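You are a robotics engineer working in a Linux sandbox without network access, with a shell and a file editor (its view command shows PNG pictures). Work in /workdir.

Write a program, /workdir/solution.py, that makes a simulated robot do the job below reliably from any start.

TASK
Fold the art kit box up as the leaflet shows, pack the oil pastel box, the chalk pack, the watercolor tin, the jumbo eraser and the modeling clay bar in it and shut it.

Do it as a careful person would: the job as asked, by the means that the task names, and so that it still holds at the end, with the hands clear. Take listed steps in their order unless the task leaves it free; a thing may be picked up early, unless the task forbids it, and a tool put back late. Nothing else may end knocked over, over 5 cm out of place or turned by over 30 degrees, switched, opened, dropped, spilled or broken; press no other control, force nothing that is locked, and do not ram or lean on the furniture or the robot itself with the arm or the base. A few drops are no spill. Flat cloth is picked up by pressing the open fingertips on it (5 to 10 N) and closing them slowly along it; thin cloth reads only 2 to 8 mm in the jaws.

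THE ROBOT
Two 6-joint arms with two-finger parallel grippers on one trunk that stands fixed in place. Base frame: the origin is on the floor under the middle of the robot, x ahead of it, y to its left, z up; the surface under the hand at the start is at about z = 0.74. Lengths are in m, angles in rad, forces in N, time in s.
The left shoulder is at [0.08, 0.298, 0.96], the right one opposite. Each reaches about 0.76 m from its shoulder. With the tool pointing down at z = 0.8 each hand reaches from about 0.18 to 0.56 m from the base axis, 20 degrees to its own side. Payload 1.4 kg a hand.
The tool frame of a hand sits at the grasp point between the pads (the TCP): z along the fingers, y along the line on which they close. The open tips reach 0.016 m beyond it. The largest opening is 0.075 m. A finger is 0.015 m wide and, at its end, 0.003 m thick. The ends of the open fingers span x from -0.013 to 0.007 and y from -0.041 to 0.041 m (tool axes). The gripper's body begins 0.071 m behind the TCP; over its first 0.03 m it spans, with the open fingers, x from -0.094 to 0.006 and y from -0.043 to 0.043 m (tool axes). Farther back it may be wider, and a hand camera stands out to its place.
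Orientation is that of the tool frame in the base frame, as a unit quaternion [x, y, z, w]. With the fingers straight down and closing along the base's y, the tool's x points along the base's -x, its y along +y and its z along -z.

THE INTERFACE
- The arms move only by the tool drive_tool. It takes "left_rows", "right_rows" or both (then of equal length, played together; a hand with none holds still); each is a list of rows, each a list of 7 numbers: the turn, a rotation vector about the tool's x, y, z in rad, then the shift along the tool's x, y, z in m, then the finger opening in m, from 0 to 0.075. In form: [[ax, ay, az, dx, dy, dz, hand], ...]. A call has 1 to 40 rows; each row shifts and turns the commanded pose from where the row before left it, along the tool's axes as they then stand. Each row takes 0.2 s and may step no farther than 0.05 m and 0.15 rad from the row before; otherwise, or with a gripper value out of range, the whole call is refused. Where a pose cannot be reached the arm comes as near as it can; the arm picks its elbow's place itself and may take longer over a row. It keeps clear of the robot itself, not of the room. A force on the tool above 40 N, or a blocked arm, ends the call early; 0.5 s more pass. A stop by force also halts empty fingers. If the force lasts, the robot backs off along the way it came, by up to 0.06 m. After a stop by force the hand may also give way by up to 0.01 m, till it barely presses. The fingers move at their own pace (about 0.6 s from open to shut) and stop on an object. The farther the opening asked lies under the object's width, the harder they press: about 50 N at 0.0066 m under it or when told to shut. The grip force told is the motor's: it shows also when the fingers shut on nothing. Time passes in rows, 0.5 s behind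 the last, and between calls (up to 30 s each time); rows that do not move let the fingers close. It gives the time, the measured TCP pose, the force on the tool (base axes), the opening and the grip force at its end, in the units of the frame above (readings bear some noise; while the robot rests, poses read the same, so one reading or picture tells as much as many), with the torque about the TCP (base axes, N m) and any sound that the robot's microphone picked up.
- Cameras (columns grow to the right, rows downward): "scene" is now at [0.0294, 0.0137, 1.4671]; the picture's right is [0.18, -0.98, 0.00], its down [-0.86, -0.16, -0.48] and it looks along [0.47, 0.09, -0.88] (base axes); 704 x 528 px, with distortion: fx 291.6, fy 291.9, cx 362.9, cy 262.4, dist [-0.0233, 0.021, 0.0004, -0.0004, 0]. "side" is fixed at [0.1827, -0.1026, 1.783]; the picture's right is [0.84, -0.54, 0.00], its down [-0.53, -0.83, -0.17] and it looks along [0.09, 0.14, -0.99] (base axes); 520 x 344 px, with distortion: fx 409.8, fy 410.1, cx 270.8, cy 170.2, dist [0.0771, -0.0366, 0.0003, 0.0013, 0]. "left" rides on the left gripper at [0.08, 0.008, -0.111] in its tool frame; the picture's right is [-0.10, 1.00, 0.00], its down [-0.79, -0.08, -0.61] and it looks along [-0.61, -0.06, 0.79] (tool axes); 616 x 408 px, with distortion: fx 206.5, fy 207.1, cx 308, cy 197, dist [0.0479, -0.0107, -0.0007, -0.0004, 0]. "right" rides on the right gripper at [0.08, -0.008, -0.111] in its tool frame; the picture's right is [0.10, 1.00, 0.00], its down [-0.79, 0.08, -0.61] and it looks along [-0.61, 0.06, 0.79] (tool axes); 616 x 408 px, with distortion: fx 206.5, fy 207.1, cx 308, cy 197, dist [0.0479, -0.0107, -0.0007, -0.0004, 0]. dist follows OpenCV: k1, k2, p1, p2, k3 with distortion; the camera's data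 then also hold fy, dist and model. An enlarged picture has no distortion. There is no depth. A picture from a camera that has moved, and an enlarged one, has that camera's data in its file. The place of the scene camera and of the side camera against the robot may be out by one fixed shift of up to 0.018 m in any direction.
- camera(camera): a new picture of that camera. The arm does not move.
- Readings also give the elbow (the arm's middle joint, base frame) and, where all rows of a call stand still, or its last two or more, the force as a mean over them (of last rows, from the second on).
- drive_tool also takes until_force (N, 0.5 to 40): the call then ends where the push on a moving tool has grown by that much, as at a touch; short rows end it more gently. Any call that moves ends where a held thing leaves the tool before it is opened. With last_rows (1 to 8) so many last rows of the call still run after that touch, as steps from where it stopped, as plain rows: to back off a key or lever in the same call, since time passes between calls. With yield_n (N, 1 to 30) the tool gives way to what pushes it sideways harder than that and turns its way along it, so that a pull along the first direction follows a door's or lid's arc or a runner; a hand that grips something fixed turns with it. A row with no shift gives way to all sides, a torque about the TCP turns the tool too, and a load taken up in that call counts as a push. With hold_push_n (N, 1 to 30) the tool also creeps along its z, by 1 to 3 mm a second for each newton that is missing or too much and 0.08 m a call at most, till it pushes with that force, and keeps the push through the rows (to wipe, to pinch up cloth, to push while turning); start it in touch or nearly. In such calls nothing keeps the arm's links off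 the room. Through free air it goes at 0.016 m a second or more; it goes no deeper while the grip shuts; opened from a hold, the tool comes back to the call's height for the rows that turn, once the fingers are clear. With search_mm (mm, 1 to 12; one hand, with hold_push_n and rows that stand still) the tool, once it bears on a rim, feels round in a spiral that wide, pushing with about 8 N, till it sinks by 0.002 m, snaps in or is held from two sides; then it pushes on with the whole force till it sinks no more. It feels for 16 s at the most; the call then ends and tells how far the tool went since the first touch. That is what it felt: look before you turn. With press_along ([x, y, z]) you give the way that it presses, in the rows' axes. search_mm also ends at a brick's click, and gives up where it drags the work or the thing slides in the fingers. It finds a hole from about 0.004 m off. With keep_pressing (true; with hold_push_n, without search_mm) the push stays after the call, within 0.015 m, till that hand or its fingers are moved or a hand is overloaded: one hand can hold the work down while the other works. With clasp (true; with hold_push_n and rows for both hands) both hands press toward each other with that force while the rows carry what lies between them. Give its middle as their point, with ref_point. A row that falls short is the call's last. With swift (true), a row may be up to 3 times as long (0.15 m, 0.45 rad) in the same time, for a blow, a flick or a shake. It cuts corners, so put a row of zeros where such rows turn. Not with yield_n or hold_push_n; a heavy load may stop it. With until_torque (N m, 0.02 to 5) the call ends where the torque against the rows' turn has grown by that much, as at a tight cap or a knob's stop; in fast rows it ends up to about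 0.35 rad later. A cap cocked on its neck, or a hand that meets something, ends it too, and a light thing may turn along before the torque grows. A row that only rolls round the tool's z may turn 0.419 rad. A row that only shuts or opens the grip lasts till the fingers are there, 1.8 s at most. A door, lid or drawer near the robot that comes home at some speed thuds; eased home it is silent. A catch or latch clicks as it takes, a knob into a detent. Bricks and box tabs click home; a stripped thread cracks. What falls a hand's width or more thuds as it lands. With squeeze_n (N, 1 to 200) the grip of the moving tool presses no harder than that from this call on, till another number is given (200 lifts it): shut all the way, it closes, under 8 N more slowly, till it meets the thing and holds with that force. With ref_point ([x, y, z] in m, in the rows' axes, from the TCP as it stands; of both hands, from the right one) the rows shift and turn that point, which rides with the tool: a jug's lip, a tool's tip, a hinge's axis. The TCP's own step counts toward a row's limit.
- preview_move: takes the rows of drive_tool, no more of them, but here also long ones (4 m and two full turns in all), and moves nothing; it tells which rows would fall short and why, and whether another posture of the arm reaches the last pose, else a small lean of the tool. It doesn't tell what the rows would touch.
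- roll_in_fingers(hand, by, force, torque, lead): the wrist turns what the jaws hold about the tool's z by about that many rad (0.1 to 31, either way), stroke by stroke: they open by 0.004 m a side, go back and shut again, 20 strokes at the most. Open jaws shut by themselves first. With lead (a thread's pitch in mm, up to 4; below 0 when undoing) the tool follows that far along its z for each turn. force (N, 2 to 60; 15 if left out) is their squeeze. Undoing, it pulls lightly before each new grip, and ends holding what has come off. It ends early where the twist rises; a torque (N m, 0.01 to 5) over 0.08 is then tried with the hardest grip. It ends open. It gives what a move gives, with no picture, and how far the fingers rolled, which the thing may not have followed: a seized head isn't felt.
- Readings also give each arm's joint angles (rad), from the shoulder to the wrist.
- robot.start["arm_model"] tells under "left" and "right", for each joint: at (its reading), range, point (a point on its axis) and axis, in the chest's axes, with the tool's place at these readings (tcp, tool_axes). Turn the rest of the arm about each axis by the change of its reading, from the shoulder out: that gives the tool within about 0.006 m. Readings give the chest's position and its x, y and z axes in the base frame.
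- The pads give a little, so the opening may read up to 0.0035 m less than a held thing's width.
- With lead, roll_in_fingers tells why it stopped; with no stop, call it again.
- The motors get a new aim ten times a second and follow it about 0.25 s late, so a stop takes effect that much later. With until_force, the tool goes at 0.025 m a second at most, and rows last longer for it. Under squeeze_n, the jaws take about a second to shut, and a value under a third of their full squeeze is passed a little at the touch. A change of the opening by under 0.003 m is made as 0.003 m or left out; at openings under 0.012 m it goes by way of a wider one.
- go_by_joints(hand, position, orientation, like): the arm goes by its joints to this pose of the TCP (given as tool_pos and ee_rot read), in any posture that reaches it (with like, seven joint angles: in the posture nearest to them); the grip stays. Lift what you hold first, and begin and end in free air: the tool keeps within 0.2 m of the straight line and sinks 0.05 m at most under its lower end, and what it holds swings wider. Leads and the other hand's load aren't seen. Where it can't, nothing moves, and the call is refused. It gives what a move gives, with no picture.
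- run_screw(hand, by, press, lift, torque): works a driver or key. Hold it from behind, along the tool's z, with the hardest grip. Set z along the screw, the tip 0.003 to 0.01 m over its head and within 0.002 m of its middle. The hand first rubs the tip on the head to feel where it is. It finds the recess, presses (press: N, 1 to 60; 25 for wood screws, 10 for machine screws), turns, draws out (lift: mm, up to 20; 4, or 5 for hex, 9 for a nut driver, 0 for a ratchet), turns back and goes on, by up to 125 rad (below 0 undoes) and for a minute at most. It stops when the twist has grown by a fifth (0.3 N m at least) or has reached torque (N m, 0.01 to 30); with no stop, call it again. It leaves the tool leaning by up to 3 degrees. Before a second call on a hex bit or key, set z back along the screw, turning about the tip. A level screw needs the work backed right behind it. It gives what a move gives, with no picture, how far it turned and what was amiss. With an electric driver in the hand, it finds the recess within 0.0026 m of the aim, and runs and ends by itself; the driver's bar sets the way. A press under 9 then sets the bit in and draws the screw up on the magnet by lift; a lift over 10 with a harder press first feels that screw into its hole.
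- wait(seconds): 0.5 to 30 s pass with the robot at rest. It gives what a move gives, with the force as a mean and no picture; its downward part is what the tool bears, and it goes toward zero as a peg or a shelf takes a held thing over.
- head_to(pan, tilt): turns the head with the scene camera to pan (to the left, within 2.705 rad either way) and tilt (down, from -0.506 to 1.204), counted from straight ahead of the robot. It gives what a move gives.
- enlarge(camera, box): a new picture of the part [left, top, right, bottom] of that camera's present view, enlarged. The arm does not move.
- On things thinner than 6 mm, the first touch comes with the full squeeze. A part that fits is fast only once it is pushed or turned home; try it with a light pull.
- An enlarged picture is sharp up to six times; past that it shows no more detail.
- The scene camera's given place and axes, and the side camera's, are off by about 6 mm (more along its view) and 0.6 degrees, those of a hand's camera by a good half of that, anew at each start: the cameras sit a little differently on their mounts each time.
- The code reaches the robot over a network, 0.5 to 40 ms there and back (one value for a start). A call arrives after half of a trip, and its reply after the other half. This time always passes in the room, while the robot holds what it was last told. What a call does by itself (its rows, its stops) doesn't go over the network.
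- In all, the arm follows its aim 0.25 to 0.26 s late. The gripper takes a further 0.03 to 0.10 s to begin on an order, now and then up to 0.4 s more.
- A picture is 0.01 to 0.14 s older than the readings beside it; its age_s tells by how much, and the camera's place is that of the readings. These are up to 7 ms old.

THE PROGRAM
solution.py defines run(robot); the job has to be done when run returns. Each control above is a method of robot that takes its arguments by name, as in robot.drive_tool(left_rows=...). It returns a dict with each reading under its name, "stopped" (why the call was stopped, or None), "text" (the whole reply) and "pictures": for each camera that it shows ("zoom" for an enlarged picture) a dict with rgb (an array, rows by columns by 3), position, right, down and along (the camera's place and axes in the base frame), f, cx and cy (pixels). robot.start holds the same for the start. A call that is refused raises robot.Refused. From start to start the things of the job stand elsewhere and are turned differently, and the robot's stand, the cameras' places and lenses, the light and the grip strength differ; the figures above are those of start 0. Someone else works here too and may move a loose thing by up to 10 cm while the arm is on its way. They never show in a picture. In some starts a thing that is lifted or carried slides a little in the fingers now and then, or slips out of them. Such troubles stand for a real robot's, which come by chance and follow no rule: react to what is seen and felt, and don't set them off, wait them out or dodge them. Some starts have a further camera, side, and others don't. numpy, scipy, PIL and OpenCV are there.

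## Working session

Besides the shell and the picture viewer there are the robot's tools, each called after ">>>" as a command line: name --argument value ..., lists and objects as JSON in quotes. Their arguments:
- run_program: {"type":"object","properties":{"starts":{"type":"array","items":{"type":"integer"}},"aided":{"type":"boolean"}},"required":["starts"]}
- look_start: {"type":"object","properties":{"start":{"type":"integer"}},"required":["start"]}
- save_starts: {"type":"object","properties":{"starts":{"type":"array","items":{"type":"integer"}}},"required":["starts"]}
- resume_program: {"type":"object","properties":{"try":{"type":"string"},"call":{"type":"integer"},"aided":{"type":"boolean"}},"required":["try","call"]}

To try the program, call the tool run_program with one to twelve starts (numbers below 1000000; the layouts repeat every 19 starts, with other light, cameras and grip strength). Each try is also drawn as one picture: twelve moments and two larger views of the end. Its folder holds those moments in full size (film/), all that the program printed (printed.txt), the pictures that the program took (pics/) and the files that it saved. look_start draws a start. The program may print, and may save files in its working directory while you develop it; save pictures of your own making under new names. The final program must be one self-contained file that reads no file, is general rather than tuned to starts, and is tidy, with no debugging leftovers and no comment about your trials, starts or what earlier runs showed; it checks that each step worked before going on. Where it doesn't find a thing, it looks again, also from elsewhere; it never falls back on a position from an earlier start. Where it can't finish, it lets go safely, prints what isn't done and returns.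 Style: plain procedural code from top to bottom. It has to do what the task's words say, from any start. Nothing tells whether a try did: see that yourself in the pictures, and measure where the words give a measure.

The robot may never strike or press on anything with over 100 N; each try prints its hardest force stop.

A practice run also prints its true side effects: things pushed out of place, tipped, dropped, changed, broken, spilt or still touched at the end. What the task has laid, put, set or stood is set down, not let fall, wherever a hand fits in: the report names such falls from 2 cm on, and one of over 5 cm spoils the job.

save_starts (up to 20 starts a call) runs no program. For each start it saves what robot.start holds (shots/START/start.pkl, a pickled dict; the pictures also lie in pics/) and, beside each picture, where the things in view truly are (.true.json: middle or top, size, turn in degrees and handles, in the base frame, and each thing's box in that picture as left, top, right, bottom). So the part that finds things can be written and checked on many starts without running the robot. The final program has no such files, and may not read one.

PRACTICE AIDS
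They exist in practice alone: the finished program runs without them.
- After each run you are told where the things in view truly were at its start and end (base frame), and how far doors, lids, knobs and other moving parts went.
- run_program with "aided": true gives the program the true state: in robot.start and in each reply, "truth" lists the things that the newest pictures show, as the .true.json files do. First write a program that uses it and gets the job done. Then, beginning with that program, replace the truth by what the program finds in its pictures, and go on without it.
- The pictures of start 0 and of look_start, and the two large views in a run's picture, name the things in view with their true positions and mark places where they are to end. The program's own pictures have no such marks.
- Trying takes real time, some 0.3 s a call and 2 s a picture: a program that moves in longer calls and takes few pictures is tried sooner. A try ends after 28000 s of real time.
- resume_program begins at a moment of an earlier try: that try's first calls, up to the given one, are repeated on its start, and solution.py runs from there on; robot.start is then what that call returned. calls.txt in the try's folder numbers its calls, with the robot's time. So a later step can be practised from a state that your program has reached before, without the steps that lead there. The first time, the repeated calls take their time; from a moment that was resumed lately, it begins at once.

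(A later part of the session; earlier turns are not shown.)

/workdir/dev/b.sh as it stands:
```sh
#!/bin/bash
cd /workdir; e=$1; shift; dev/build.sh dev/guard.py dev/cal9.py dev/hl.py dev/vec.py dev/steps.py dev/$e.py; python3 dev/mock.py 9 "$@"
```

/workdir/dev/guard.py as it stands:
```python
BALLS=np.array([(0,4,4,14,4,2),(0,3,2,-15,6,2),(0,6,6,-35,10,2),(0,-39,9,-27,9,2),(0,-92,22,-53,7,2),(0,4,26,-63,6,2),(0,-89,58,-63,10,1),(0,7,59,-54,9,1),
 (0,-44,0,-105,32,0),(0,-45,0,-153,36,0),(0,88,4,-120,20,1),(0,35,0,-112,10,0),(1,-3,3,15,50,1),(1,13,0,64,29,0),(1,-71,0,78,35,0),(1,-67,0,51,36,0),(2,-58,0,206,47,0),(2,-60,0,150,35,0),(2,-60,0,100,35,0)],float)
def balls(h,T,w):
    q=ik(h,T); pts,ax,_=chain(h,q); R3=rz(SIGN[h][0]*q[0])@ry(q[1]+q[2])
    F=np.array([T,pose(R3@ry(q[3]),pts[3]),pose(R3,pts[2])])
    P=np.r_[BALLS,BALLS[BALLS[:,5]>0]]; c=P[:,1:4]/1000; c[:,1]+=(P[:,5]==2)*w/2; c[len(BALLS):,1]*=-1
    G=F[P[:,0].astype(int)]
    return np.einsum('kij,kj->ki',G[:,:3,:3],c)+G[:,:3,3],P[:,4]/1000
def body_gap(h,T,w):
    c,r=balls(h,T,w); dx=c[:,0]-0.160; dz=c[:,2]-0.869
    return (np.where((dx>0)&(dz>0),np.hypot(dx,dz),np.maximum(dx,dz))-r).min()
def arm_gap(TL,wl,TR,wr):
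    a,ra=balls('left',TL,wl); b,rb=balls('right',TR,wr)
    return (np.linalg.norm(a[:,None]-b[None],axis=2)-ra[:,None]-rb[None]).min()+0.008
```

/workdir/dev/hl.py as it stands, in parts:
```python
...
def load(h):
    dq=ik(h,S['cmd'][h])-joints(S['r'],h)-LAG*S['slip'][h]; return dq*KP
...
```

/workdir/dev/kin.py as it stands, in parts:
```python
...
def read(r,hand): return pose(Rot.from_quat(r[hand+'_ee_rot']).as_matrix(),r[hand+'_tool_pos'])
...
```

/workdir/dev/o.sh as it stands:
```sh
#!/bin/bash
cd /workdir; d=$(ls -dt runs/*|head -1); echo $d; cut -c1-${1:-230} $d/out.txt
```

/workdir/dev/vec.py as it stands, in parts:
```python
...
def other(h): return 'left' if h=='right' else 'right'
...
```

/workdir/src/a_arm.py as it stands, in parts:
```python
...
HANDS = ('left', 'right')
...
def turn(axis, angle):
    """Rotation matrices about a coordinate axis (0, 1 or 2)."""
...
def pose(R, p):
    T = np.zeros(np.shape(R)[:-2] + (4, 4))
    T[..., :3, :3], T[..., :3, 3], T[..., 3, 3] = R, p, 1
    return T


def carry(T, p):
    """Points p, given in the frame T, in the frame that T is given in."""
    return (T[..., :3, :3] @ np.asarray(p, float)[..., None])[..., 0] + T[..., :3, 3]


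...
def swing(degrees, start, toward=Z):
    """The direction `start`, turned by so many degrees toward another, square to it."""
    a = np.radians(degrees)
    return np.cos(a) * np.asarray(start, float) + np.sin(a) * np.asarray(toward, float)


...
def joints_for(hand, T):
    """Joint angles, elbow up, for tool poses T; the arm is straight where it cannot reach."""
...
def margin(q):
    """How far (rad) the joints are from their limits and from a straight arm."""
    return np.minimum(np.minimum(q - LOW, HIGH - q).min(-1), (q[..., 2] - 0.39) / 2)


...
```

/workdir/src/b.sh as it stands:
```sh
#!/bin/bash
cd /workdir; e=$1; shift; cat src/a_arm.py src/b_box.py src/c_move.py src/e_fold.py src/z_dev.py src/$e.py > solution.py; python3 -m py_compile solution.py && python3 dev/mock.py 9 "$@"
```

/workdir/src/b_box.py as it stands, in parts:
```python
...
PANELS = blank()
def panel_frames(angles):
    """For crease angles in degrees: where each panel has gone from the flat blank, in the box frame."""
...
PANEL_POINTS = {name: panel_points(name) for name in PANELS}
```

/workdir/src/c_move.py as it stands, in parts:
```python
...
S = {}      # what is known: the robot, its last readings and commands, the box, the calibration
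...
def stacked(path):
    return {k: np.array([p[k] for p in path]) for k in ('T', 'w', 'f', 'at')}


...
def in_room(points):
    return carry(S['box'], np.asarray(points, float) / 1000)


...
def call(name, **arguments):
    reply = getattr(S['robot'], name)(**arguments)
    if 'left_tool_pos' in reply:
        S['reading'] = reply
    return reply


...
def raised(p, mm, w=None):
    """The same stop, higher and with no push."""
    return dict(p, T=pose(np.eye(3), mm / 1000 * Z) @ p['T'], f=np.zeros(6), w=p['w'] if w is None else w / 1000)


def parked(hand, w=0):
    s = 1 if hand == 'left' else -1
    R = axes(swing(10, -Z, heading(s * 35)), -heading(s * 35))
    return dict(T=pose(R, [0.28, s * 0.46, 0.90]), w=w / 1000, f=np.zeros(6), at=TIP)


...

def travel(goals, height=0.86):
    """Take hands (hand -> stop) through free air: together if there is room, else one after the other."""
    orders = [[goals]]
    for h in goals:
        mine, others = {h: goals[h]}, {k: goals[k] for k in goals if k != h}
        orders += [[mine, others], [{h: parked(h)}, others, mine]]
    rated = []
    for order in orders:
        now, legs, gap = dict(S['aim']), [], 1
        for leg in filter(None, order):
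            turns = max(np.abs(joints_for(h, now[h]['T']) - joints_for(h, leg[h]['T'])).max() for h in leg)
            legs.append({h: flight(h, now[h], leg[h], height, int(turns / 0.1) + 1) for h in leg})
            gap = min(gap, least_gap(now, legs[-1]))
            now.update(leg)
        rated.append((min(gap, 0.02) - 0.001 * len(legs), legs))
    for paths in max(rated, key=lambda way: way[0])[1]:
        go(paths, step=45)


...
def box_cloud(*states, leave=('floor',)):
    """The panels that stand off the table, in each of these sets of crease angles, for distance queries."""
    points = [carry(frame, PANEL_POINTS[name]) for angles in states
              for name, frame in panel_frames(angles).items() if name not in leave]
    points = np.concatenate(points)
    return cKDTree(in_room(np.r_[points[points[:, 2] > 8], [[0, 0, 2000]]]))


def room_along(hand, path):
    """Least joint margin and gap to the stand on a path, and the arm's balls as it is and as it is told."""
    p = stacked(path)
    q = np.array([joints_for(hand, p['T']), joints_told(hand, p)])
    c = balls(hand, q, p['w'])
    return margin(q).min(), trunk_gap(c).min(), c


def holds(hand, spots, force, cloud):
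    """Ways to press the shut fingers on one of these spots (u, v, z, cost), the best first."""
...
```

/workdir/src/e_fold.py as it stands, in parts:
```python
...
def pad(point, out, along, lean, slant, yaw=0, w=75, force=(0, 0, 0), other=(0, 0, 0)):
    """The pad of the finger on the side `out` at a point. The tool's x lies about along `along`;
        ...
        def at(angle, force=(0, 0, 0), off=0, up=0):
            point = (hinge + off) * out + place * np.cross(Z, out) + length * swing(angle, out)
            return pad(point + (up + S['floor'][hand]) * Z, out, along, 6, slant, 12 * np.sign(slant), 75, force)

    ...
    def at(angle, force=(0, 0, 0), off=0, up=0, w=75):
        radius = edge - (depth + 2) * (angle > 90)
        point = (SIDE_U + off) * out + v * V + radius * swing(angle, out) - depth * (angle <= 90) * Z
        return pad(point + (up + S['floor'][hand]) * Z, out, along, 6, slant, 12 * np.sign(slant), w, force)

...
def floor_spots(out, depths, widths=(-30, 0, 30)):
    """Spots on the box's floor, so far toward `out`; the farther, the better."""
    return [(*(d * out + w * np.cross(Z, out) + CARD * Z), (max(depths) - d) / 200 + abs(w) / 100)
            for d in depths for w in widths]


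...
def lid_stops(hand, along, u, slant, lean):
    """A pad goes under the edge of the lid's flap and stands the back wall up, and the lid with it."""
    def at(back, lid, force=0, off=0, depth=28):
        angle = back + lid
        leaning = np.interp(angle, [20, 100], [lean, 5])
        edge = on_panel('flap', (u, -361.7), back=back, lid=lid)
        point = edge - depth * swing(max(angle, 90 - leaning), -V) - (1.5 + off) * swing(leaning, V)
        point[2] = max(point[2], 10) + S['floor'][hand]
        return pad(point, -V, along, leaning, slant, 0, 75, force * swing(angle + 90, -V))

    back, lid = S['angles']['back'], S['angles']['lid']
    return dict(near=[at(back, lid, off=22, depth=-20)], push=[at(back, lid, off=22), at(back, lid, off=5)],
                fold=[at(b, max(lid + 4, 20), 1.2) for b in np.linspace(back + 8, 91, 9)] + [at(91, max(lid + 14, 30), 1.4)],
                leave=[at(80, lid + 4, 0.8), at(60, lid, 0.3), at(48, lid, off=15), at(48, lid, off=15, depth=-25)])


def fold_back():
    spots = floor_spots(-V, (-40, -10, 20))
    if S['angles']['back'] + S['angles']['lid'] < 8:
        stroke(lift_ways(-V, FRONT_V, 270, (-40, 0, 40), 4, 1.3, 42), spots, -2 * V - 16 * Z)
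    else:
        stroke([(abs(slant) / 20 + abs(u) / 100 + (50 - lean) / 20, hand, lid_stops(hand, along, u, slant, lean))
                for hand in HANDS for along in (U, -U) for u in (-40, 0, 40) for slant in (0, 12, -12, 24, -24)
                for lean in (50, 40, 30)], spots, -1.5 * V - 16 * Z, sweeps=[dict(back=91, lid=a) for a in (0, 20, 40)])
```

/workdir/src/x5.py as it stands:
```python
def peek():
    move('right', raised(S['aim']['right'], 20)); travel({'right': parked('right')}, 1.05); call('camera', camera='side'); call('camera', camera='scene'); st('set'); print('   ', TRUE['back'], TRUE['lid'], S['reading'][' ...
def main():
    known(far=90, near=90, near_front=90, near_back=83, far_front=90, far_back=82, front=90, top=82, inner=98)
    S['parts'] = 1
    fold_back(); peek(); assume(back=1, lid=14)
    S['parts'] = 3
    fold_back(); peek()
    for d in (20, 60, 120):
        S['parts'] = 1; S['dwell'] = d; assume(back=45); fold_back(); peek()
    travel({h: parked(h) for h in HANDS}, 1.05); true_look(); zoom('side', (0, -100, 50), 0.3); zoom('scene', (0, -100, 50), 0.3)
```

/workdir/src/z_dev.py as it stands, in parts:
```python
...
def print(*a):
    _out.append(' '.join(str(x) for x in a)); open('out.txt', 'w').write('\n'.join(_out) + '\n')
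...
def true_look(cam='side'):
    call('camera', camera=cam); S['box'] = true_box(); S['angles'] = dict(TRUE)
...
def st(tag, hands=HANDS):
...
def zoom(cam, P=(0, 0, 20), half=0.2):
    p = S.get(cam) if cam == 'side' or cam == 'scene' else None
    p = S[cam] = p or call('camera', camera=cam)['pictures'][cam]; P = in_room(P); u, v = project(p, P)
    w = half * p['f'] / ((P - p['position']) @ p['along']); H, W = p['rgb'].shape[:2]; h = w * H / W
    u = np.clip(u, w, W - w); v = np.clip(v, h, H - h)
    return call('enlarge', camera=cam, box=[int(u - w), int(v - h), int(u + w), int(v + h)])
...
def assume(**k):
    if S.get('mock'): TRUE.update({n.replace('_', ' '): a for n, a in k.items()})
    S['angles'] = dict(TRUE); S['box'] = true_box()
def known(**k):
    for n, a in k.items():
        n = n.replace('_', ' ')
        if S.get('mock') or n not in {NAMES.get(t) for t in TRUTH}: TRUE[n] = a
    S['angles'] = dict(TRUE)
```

```bash
cd /workdir && cat dev/mock.py | head -60; cat > dev/ld.py <<'E'
# load the src files with a start-9 calibration, for offline planning
import sys, numpy as np
exec(''.join(open(f'/workdir/src/{n}.py').read() for n in ('a_arm', 'b_box', 'c_move', 'e_fold')))
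np.set_printoptions(precision=2, suppress=True, linewidth=200)
def ints(a): return '[' + ' '.join(f'{x:.0f}' for x in a) + ']'
S['offset'] = {h: np.zeros(6) for h in HANDS}
S['sag'] = {h: np.radians([0, 0.1, 0.1, 0.5, 0, 0]) for h in HANDS}
S['floor'] = {'left': 0, 'right': 0}
def place(x, y, a): S['box'] = pose(turn(2, np.radians(a)), [x, y, 0.74])
DONE = {'far': 90, 'near': 90, 'far front': 90, 'near front': 90, 'far back': 83, 'near back': 83, 'front': 90, 'top': 82, 'inner': 98}
S['angles'] = {n: 0 for n in PANELS} | DONE
E
cat > /tmp/t1.py <<'E'
exec(open('/workdir/dev/ld.py').read())
S['angles'].update(back=1, lid=14)
for box in [(0.395,-0.121,-8.5),(0.40,-0.02,-8.5),(0.40,-0.02,-25),(0.40,-0.02,10)]:
    place(*box); print(box)
    for lean in (50,40,30,20):
        best=[]
        for along in (U,-U):
            for u in (-60,0,60):
                for slant in (0,12,-12,24,-24):
                    t=lid_stops('right',along,u,slant,lean); p=stacked(t['near']+t['push']+t['fold']+t['leave'])
                    q=joints_for('right',p['T']); m=margin(q); r,g,c=room_along('right',t['near']+t['push']+t['fold']+t['leave'])
                    k=m.argmin(); best.append((round(r,2),round(g,3),along[0],u,slant,k,q[k].round(2).tolist()))
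        print('  ',lean,max(best))
E
python3 /tmp/t1.py
```

```text
"""dry run: perfect tracking, reports joint-limit trouble"""
import sys, pickle, runpy, os, json, glob; sys.path.insert(0,'/workdir/dev')
from kin import *
exec(open('/workdir/dev/guard.py').read())
class Refused(Exception): pass
class Mock:
    Refused=Refused
    def __init__(s,start):
        s.start=start; s.r={k:v for k,v in start.items() if k!='pictures'}; s.T={h:read(start,h) for h in SIGN}; s.n=0; s.t=0
    def reply(s,**k):
        s.n+=1; r=dict(s.r); r['time']=round(s.t,1); r['text']=''; r['stopped']=None; r['pictures']={}
        for h in SIGN:
            r[h+'_tool_pos']=list(s.T[h][:3,3]); r[h+'_ee_rot']=list(Rot.from_matrix(s.T[h][:3,:3]).as_quat()); q=ik(h,s.T[h])
            if q is not None: r[h+'_joint angles']=list(np.insert(q,2,0))
        r.update(k)
        if hasattr(s,'G'): s.G(r)
        return r
    def drive_tool(s,left_rows=None,right_rows=None,**k):
        bad={}
        for i in range(len(left_rows or right_rows)):
            for h,rows in (('left',left_rows),('right',right_rows)):
                if not rows: continue
                a=rows[i]; s.T[h]=s.T[h]@pose(Rot.from_rotvec(a[:3]).as_matrix(),a[3:6]); s.r[h+'_gripper_width']=a[6]
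                if margin(h,s.T[h])<0.005: bad[h+' LIMIT']=(ik(h,s.T[h]),s.T[h][:3,3])
                elif body_gap(h,s.T[h],a[6])<0.006: bad[h+' BODY']=min(bad.get(h+' BODY',1),round(body_gap(h,s.T[h],a[6]),3))
            if all(ik(h,s.T[h]) is not None for h in SIGN):
                g=arm_gap(s.T['left'],s.r['left_gripper_width'],s.T['right'],s.r['right_gripper_width'])
                if g<0.008: bad['ARMS']=min(bad.get('ARMS',1),round(g,3))
        if bad: sys.stdout.write(f'call {s.n+1} {bad}\n')
        s.t+=0.2*len(left_rows or right_rows)+0.5
        return s.reply()
    def go_by_joints(s,hand,position,orientation,**k):
        s.T[hand]=pose(Rot.from_quat(orientation).as_matrix(),position); return s.reply()
    def camera(s,camera): return s.reply(pictures={camera:s.start['pictures'][camera]})
    def enlarge(s,camera,box): return s.reply(pictures={'zoom':s.start['pictures'][camera]})
    def preview_move(s,**k): return {'text':''}
    def head_to(s,**k): return s.reply()
    def wait(s,**k): return s.reply()
if __name__=='__main__':
    st=pickle.load(open(f'/workdir/shots/{sys.argv[1]}/start.pkl','rb'))
    st['truth']=[t for f in glob.glob(f'/workdir/shots/*/pics/*.true.json')+glob.glob(f'/workdir/shots/{sys.argv[1]}/pics/*.true.json') for t in json.load(open(f))['things']]
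    if len(sys.argv)>3:
        log=pickle.load(open(sys.argv[2]+'/log.pkl','rb')); st.update([e for e in log[:int(sys.argv[3])+1] if 'left_tool_pos' in e['r']][-1]['r'])
    os.makedirs('/tmp/mock',exist_ok=True); os.chdir('/tmp/mock'); m=Mock(st)
    runpy.run_path('/workdir/solution.py')['run'](m); print('mock ok',m.n,'calls',round(m.t),'s'); os.system('grep -E \'plan|TROUBLE\' out.txt | head -20')
(0.395, -0.121, -8.5)
   50 (np.float64(0.22), np.float64(-0.039), np.float64(-1.0), -60, 24, np.int64(0), [-1.03, 0.73, 1.72, 1.31, 0.81, -1.33])
   40 (np.float64(0.45), np.float64(0.072), np.float64(-1.0), 60, 24, np.int64(12), [0.5, 0.46, 1.29, 1.0, 1.75, 0.6])
   30 (np.float64(0.47), np.float64(0.016), np.float64(-1.0), 0, 24, np.int64(16), [-0.3, -0.09, 1.8, 1.06, 1.22, -0.15])
   20 (np.float64(0.49), np.float64(0.017), np.float64(-1.0), 0, 24, np.int64(16), [-0.24, -0.11, 1.81, 1.04, 1.32, -0.09])
(0.4, -0.02, -8.5)
   50 (np.float64(0.43), np.float64(-0.034), np.float64(-1.0), -60, 24, np.int64(11), [0.87, 0.34, 1.4, 1.1, 1.87, 0.95])
   40 (np.float64(0.43), np.float64(-0.037), np.float64(-1.0), -60, 24, np.int64(11), [0.87, 0.34, 1.4, 1.1, 1.87, 0.95])
   30 (np.float64(0.43), np.float64(-0.037), np.float64(-1.0), -60, 24, np.int64(11), [0.87, 0.34, 1.4, 1.1, 1.87, 0.95])
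   20 (np.float64(0.37), np.float64(-0.032), np.float64(-1.0), -60, 24, np.int64(2), [-0.4, 0.03, 2.68, 0.11, 1.13, -0.25])
(0.4, -0.02, -25)
   50 (np.float64(0.24), np.float64(-0.056), np.float64(-1.0), 0, 24, np.int64(12), [0.78, 0.69, 0.92, 1.3, 1.93, 1.16])
   40 (np.float64(0.22), np.float64(-0.045), np.float64(-1.0), 0, 24, np.int64(2), [-0.63, -0.03, 2.84, 0.08, 0.81, -0.25])
   30 (np.float64(0.16), np.float64(-0.037), np.float64(-1.0), 0, 24, np.int64(2), [-0.48, -0.15, 2.89, 0.01, 1.03, -0.05])
   20 (np.float64(0.14), np.float64(-0.016), np.float64(-1.0), 60, 24, np.int64(12), [0.66, 0.83, 0.67, 1.36, 1.9, 1.04])
(0.4, -0.02, 10)
   50 (np.float64(0.16), np.float64(0.096), np.float64(-1.0), -60, 24, np.int64(0), [-0.57, 0.9, 1.37, 1.38, 0.74, -1.18])
   40 (np.float64(0.44), np.float64(0.095), np.float64(-1.0), -60, 24, np.int64(16), [-0.06, 0.01, 1.71, 1.1, 1.11, -0.24])
   30 (np.float64(0.47), np.float64(0.088), np.float64(-1.0), -60, 24, np.int64(16), [-0.0, -0.01, 1.73, 1.07, 1.21, -0.18])
   20 (np.float64(0.49), np.float64(0.083), np.float64(-1.0), -60, 24, np.int64(16), [0.05, -0.03, 1.74, 1.04, 1.31, -0.12])
```

```bash
cd /workdir && sed -i 's/for a in (0, 20, 40)\])/for a in (0, 14, 28)])/; s/\[at(91, max(lid + 14, 30), 1.4)\]/[at(91, max(lid + 10, 27), 1.4)]/; s/spots = floor_spots(-V, (-40, -10, 20))/spots = floor_spots(-V, (-55, -35, -10, 20))/' src/e_fold.py && src/b.sh x5 runs/075_start9 15 2>&1 | tail -20
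```

```text
plan 1.02 right [7 -334 12] [[-0.97, 0.21, -0.14], [0.16, 0.07, -0.98]] [  0. -20.   3.] [[-0.91, 0.0, -0.41], [0.41, 0.0, -0.91]] 0.107
TROUBLE 14 no posture found
mock ok 14 calls 18 s
```

```bash
cd /workdir && cat > /tmp/t1.py <<'E'
exec(open('/workdir/dev/ld.py').read())
S['angles'].update(back=1, lid=14)
for box in [(0.395,-0.121,-8.5),(0.40,-0.02,-8.5)]:
    place(*box); print(box)
    for sw in ([],[dict(back=91,lid=0)],[dict(back=91,lid=14)],[dict(back=91,lid=28)]):
        cloud=box_cloud(*[S['angles']|a for a in [{}]+sw])
        h=holds('left',floor_spots(-V, (-55, -35, -10, 20)),-1.5*V-16*Z,cloud)
        print(sw,len(h['cost']),h['spot'][:1],h['R'][:1,:,2],h['cost'][:1])
E
python3 /tmp/t1.py
```

```text
(0.395, -0.121, -8.5)
[] 1047 [[  0. -20.   3.]] [[ 0.41  0.   -0.91]] [0.77]
[{'back': 91, 'lid': 0}] 502 [[  0. -20.   3.]] [[ 0.14 -0.24 -0.96]] [0.79]
[{'back': 91, 'lid': 14}] 143 [[  0. -20.   3.]] [[-0.   -0.53 -0.85]] [0.8]
[{'back': 91, 'lid': 28}] 3 [[ 0. 35.  3.]] [[-0.   -0.28 -0.96]] [0.93]
(0.4, -0.02, -8.5)
[] 2725 [[  0. -20.   3.]] [[-0.   -0.14 -0.99]] [0.45]
[{'back': 91, 'lid': 0}] 1023 [[  0. -20.   3.]] [[-0.   -0.14 -0.99]] [0.48]
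[{'back': 91, 'lid': 14}] 317 [[  0. -20.   3.]] [[-0.   -0.41 -0.91]] [0.57]
[{'back': 91, 'lid': 28}] 7 [[ 0. 35.  3.]] [[-0.   -0.28 -0.96]] [0.74]
```

```bash
cd /workdir && python3 - <<'E'
s=open('src/e_fold.py').read()
s=s.replace("leaning = np.interp(angle, [20, 100], [lean, 5])","leaning = np.interp(angle, [20, 90], [lean, 15])")
s=s.replace("return pad(point, -V, along, leaning, slant, 0, 75, force * swing(angle + 90, -V))","return pad(point, -V, along, leaning, slant, 0, np.interp(back, [60, 85], [75, 45]), force * swing(angle + 90, -V))")
s=s.replace("fold=[at(b, max(lid + 4, 20), 1.2) for b in np.linspace(back + 8, 91, 9)] + [at(91, max(lid + 10, 27), 1.4)],","fold=[at(b, max(lid + 4, 16), 1.2) for b in np.linspace(back + 8, 91, 9)],")
s=s.replace("for a in (0, 14, 28)])","for a in (0, 16)])").replace("(-40, 0, 40), 4, 1.3, 42)","(-40, 0, 40), 4, 1.3, 36)")
open('src/e_fold.py','w').write(s)
E
sed -i 's/lid=14/lid=10/' src/x5.py; src/b.sh x5 runs/075_start9 15 2>&1 | tail -20
```

```text
plan 1.02 right [7 -334 12] [[-0.97, 0.21, -0.14], [0.16, 0.07, -0.98]] [  0. -20.   3.] [[-0.91, 0.0, -0.41], [0.41, 0.0, -0.91]] 0.117
plan 2.07 right [-5 -360 64] [[-0.98, 0.0, -0.21], [0.16, 0.64, -0.75]] [ 0. 35.  3.] [[-0.94, -0.35, -0.02], [0.07, -0.12, -0.99]] 0.023
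plan 1.78 right [-4 -253 237] [[-0.98, 0.0, -0.21], [0.18, 0.54, -0.82]] [ 0. 35.  3.] [[-0.94, -0.35, -0.02], [0.07, -0.12, -0.99]] 0.023
plan 1.78 right [-4 -253 237] [[-0.98, 0.0, -0.21], [0.18, 0.54, -0.82]] [ 0. 35.  3.] [[-0.94, -0.35, -0.02], [0.07, -0.12, -0.99]] 0.023
plan 1.78 right [-4 -253 237] [[-0.98, 0.0, -0.21], [0.18, 0.54, -0.82]] [ 0. 35.  3.] [[-0.94, -0.35, -0.02], [0.07, -0.12, -0.99]] 0.023
mock ok 82 calls 102 s
```

```bash
cd /workdir && python3 - <<'E'
s=open('src/c_move.py').read()
s=s.replace('''def travel(goals, height=0.86):
    """Take hands (hand -> stop) through free air: together if there is room, else one after the other."""
''','''def travel(goals):
    """Take hands (hand -> stop) through free air: together if there is room, else one after the other."""
    height = in_room([0, 0, max(120, 45 + max(carry(frame, PANEL_POINTS[name])[:, 2].max()
                                              for name, frame in panel_frames(S['angles']).items()))])[2]
''')
open('src/c_move.py','w').write(s)
E
cat > src/x5.py <<'E'
def peek(**k):
    S['angles'].update(k); travel({'right': raised(parked('right'), 120)}); call('camera', camera='side'); call('camera', camera='scene'); st('set'); print('   ', TRUE['back'], TRUE['lid'], S['reading']['time'])
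def main():
    known(far=90, near=90, near_front=90, near_back=83, far_front=90, far_back=82, front=90, top=82, inner=98)
    S['parts'] = 1
    fold_back(); peek(); assume(back=1, lid=10)
    S['parts'] = 3
    fold_back(); peek(back=50)
    for d in (20, 60, 120):
        S['parts'] = 1; S['dwell'] = d; assume(back=45); fold_back(); peek()
    travel({h: parked(h) for h in HANDS}); true_look(); zoom('side', (0, -100, 50), 0.3); zoom('scene', (0, -100, 50), 0.3)
E
src/b.sh x5 runs/075_start9 15 2>&1 | tail -20
```

```text
plan 1.02 right [7 -334 12] [[-0.97, 0.21, -0.14], [0.16, 0.07, -0.98]] [  0. -20.   3.] [[-0.91, 0.0, -0.41], [0.41, 0.0, -0.91]] 0.117
plan 2.07 right [-5 -360 64] [[-0.98, 0.0, -0.21], [0.16, 0.64, -0.75]] [ 0. 35.  3.] [[-0.94, -0.35, -0.02], [0.07, -0.12, -0.99]] 0.023
plan 1.78 right [-4 -253 237] [[-0.98, 0.0, -0.21], [0.18, 0.54, -0.82]] [ 0. 35.  3.] [[-0.94, -0.35, -0.02], [0.07, -0.12, -0.99]] 0.023
plan 1.78 right [-4 -253 237] [[-0.98, 0.0, -0.21], [0.18, 0.54, -0.82]] [ 0. 35.  3.] [[-0.94, -0.35, -0.02], [0.07, -0.12, -0.99]] 0.023
plan 1.78 right [-4 -253 237] [[-0.98, 0.0, -0.21], [0.18, 0.54, -0.82]] [ 0. 35.  3.] [[-0.94, -0.35, -0.02], [0.07, -0.12, -0.99]] 0.023
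mock ok 77 calls 99 s
```

>>> resume_program --try "runs/075_start9" --call 283 --aided true

```text
start 9: the program ran to its end; ended at 684 s after 122 calls; force stops 0; side effects: none; picture: runs/077_start9/film.png
truly, at the start (base frame, m): art kit box middle [0.394, -0.123, 0.741], turned 172.0 degrees; oil pastel box middle [0.494, 0.243, 0.754], turned -76.0 degrees; art kit box inside top [0.394, -0.125, 0.743], turned 172.0 degrees; chalk pack middle [0.416, 0.239, 0.755], turned -80.0 degrees; watercolor tin middle [0.347, 0.213, 0.753], turned -76.0 degrees; jumbo eraser middle [0.281, 0.212, 0.754], turned -80.0 degrees; modeling clay bar middle [0.227, 0.188, 0.755], turned -76.0 degrees; art kit box right side middle [0.257, -0.105, 0.741], turned to 0.0 degrees (shut 90.0, open 0.0); art kit box right front ear middle [0.273, 0.012, 0.741], turned to -0.0 degrees (shut 90.0, open 0.0); art kit box front wall middle [0.41, -0.006, 0.741], turned to -0.0 degrees (shut 90.0, open 0.0); art kit box wall top middle [0.414, 0.024, 0.741], turned to -0.0 degrees (shut 90.0, open 0.0); supplies mat middle [0.366, 0.223, 0.742], turned -78.0 degrees; art kit box right back ear middle [0.242, -0.221, 0.741], turned to 0.0 degrees (shut 90.0, open 0.0); art kit box inner wall middle [0.418, 0.053, 0.741], turned to -0.0 degrees (shut 90.0, open 0.0); art kit box back wall middle [0.378, -0.24, 0.741], turned to -0.0 degrees (shut 90.0, open 0.0); art kit box left front ear middle [0.546, -0.025, 0.741], turned to -0.0 degrees (shut 90.0, open 0.0)
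truly, at the end (base frame, m): art kit box middle [0.396, -0.122, 0.741], turned 171.0 degrees; oil pastel box middle [0.494, 0.243, 0.754], turned -76.0 degrees; art kit box inside top [0.396, -0.124, 0.743], turned 171.0 degrees; chalk pack middle [0.416, 0.239, 0.755], turned -80.0 degrees; watercolor tin middle [0.347, 0.213, 0.753], turned -76.0 degrees; jumbo eraser middle [0.281, 0.212, 0.754], turned -80.0 degrees; modeling clay bar middle [0.227, 0.188, 0.755], turned -76.0 degrees; art kit box lid flap middle [0.358, -0.375, 0.921], turned to 1.4 degrees (shut 90.0, open 0.0); art kit box right lid wing middle [0.241, -0.294, 0.837], turned to 0.0 degrees (shut 90.0, open 0.0); art kit box lid middle [0.367, -0.311, 0.834], turned to 27.1 degrees (shut 90.0, open 0.0); art kit box left lid wing middle [0.493, -0.332, 0.837], turned to 0.0 degrees (shut 90.0, open 0.0); art kit box back wall middle [0.379, -0.236, 0.753], turned to 26.1 degrees (shut 90.0, open 0.0); supplies mat middle [0.366, 0.223, 0.742], turned -78.0 degrees; art kit box right back ear middle [0.3, -0.2, 0.769], turned to 83.1 degrees (shut 90.0, open 0.0); art kit box left back ear middle [0.464, -0.226, 0.769], turned to 82.1 degrees (shut 90.0, open 0.0); art kit box right side middle [0.285, -0.105, 0.768], turned to 89.0 degrees (shut 90.0, open 0.0)
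truly, parts that move: art kit box right side turns from 90 (shut) to 0 (open) degrees: 0 at the start, 0 to 90.3 on the way, 89 at the end; art kit box right front ear turns from 90 (shut) to 0 (open) degrees: -0 at the start, -0 to -0 on the way, -0 at the end; art kit box front wall turns from 90 (shut) to 0 (open) degrees: -0 at the start, -0 to 89.5 on the way, 89.5 at the end; art kit box wall top turns from 90 (shut) to 0 (open) degrees: -0 at the start, -0 to 82 on the way, 82 at the end; art kit box right back ear turns from 90 (shut) to 0 (open) degrees: 0 at the start, 0 to 87.3 on the way, 83.1 at the end; art kit box inner wall turns from 90 (shut) to 0 (open) degrees: -0 at the start, -0 to 97.5 on the way, 97.2 at the end; art kit box back wall turns from 90 (shut) to 0 (open) degrees: -0 at the start, -2.2 to 59.2 on the way, 26.1 at the end; art kit box left front ear turns from 90 (shut) to 0 (open) degrees: -0 at the start, -0 to -0 on the way, -0 at the end
```

```bash
cd /workdir && dev/o.sh
```

```text
runs/077_start9
plan 1.02 right [7 -334 12] [[-0.97, 0.21, -0.14], [0.16, 0.07, -0.98]] [  0. -20.   3.] [[-0.91, 0.0, -0.41], [0.41, 0.0, -0.91]] 0.117
7 push |l [-2 -25 8] e[-2 -5 5] F[0 -1 -16] w0 |r [-1 -366 1] e[-1 -4 5] F[0 5 -4] w75 |box [0 0 1] -9 0 far=90 near=90 far_front=90 near_front=90 far_back=82 near_back=83 front=90 top=82 inner=98
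8 fold |l [-2 -25 8] e[-2 -5 5] F[0 -2 -16] w0 |r [-1 -304 154] e[-1 6 -2] F[0 3 -1] w75 |box [0 0 1] -9 0 back=13 flap=3
10 off |l [-1 -19 11] e[-1 1 -2] F[-0 0 1] w0 |r [-4 -358 79] e[-4 -0 -1] F[0 0 1] w74 |box [0 0 2] -9 0 back=-0 flap=1
13 set |l [-2 -20 11] e[-2 0 -2] F[-0 0 1] w0 |box [0 0 2] -9 0 lid=4
    -0.0 4.4 392.8
plan 1.02 right [7 -334 12] [[-0.97, 0.21, -0.14], [0.16, 0.07, -0.98]] [  0. -20.   3.] [[-0.91, 0.0, -0.41], [0.41, 0.0, -0.91]] 0.117
17 push |l [-3 -24 8] e[-3 -4 5] F[1 -2 -18] w0 |r [1 -368 1] e[1 -6 5] F[0 5 -4] w75 |box [0 0 1] -9 0 lid=1
18 fold |l [-3 -24 8] e[-3 -4 5] F[1 -2 -18] w0 |r [-2 -345 67] e[-2 7 -1] F[0 3 0] w75 |box [0 0 1] -9 0 back=4 lid=16
19 fold |l [-3 -24 8] e[-3 -4 5] F[1 -2 -18] w0 |r [-3 -325 112] e[-3 10 -2] F[0 3 -0] w75 |box [0 0 1] -9 0 back=10 lid=22
20 fold |l [-3 -24 8] e[-3 -4 5] F[1 -2 -18] w0 |r [-3 -298 150] e[-3 12 -5] F[-0 2 2] w75 |box [0 0 1] -9 0 back=15 lid=28 flap=2
22 off |l [-2 -19 12] e[-2 1 -1] F[-0 -0 -0] w0 |r [-2 -356 79] e[-2 2 -1] F[0 -0 0] w75 |box [0 0 2] -9 0 back=-0 flap=1
25 set |l [-2 -19 12] e[-2 1 -1] F[0 -0 -1] w0 |box [0 0 2] -9 0 lid=4
    -0.0 4.3 412.0
plan 1.02 right [7 -334 12] [[-0.97, 0.21, -0.14], [0.16, 0.07, -0.98]] [  0. -20.   3.] [[-0.91, 0.0, -0.41], [0.41, 0.0, -0.91]] 0.117
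29 push |l [-2 -24 7] e[-2 -4 4] F[0 -2 -17] w0 |r [1 -366 1] e[1 -5 5] F[0 5 -4] w75 |box [0 0 1] -9 0 lid=2
30 fold |l [-2 -24 7] e[-2 -4 4] F[0 -2 -17] w0 |r [-1 -298 150] e[-1 12 -5] F[-0 2 2] w75 |box [0 0 1] -9 0 back=14 lid=28 flap=2
32 dwell |l [-2 -24 7] e[-2 -4 4] F[0 -2 -17] w0 |r [-1 -297 152] e[-1 13 -3] F[-0 2 1] w75 |box [0 0 1] -9 0 
34 off |l [-4 -17 8] e[-4 3 -5] F[-0 -0 1] w0 |r [-4 -356 77] e[-4 2 -3] F[0 -0 2] w75 |box [0 0 1] -9 0 back=-0 lid=8
37 set |l [-3 -18 9] e[-3 2 -4] F[-0 -0 1] w0 |box [0 0 1] -9 0 
    -0.0 7.9 450.1
plan 1.02 right [7 -334 12] [[-0.97, 0.21, -0.14], [0.16, 0.07, -0.98]] [  0. -20.   3.] [[-0.91, 0.0, -0.41], [0.41, 0.0, -0.91]] 0.117
41 push |l [-3 -24 7] e[-3 -4 4] F[-1 -1 -15] w0 |r [-2 -367 0] e[-2 -6 5] F[0 5 -3] w75 |box [0 0 1] -9 0 lid=2
42 fold |l [-3 -24 7] e[-3 -4 4] F[-0 -1 -15] w0 |r [-4 -299 148] e[-4 11 -7] F[-0 2 3] w75 |box [0 0 1] -9 0 back=14 lid=28
48 dwell |l [-3 -24 7] e[-3 -4 4] F[-0 -1 -15] w0 |r [-4 -296 151] e[-4 14 -4] F[-0 2 1] w75 |box [0 0 1] -9 0 lid=30
50 off |l [-3 -17 8] e[-3 3 -5] F[-1 0 2] w0 |r [-4 -357 76] e[-4 2 -4] F[0 0 3] w74 |box [0 0 2] -9 0 back=-0
53 set |l [-3 -18 8] e[-3 2 -5] F[-1 0 2] w0 |box [0 0 2] -9 0 lid=9
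    -0.0 8.9 530.3
plan 2.09 right [-5 -361 56] [[-0.98, 0.0, -0.21], [0.16, 0.64, -0.75]] [ 0. 35.  3.] [[-0.94, -0.35, -0.02], [0.07, -0.12, -0.99]] 0.022
56 push |l [-0 33 3] e[-0 -2 0] F[0 -1 -16] w0 |r [-2 -346 5] e[-2 0 -2] F[-0 -0 1] w75 |box [0 0 1] -9 0 
57 fold |l [-0 33 3] e[-0 -2 0] F[0 -1 -17] w0 |box [0 0 1] -9 0 far=89 near=89 near_back=87 back=58 lid=55
69 dwell |l [-0 32 3] e[-0 -3 0] F[0 -1 -17] w0 |box [1 0 1] -9 0 
71 off |l [-3 38 9] e[-3 3 -4] F[-0 1 2] w0 |box [1 0 1] -9 0 near_back=83 back=26
74 set |l [-2 39 10] e[-2 4 -3] F[-0 1 1] w0 |box [1 0 1] -9 0 
    26.1 55.4 677.6
box 0.396 -0.122 -9 far=89 near=89 far_front=90 near_front=90 far_back=82 near_back=83 front=90 top=82 inner=97 back=26 lid=27 flap=1
```

```bash
cd /workdir && ls runs/077_start9/film runs/077_start9/pics | tr '\n' ' '; python3 - <<'E'
import pickle,numpy as np
L=pickle.load(open('/workdir/runs/077_start9/log.pkl','rb'))
for i in (18,19,20,56,57,58,69,70,71):
    r=L[i]['r']; print(i,L[i]['name'],r['time'],r['right_force'],r['right_tool_pos'],[(t['name'][12:],t['now']) for t in r.get('truth',[]) if t['name'][12:] in ('lid','back wall','lid flap')])
E
```

```text
runs/077_start9/film: 00_372s.png 01_393s.png 02_412s.png 03_434s.png 04_450s.png 05_514s.png 06_530s.png 07_597s.png 08_629s.png 09_671s.png 10_684s.png 11_684s.png  runs/077_start9/pics: 333_side.json 333_side.png 351_side.json 351_side.png 352_scene.json 352_scene.png 373_side.json 373_side.png 374_scene.json 374_scene.png 394_side.json 394_side.png 395_scene.json 395_scene.png 420_side.json 420_side.png 421_scene.json 421_scene.png 452_side.json 452_side.png 453_scene.json 453_scene.png 456_side.json 456_side.png 457_side.json 457_side.png 458_zoom.json 458_zoom.png 459_scene.json 459_scene.png 460_zoom.json 460_zoom.png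 18 drive_tool 403.5 [-4.8, -0.7, -0.6] [0.35, -0.4287, 0.8295] [('lid flap', 0.9), ('back wall', 3.9), ('lid', 15.9)]
19 drive_tool 404.4 [-1.6, -2.2, -2.0] [0.3528, -0.4097, 0.8752] [('lid flap', 1.3), ('back wall', 9.5), ('lid', 22.0)]
20 drive_tool 405.4 [-3.7, -1.4, -2.4] [0.3563, -0.3837, 0.9143] [('lid flap', 2.3), ('back wall', 14.7), ('lid', 27.9)]
56 drive_tool 539.9 [3.0, -4.7, -1.6] [0.3365, -0.4455, 0.7858] [('lid flap', 1.3), ('lid', 8.8)]
57 drive_tool 544.8 [-3.3, -1.8, -1.4] [0.3851, -0.141, 0.993] [('lid flap', 2.3), ('lid', 55.3), ('back wall', 58.4)]
58 wait 555.3 [-3.7, -2.4, -1.5] [0.3854, -0.1404, 0.9936] [('lid flap', 2.3), ('lid', 55.3), ('back wall', 58.6)]
69 wait 670.9 [-1.4, -1.5, 0.2] [0.3874, -0.1381, 0.9941] [('lid flap', 2.2), ('back wall', 59.2), ('lid', 55.4)]
70 drive_tool 673.4 [-5.3, 4.8, -3.5] [0.3484, -0.3639, 1.0078] [('lid flap', 1.5), ('back wall', 26.1)]
71 drive_tool 675.5 [-3.3, 2.1, -2.4] [0.3487, -0.364, 1.0081] [('lid flap', 1.4), ('back wall', 26.1)]
```

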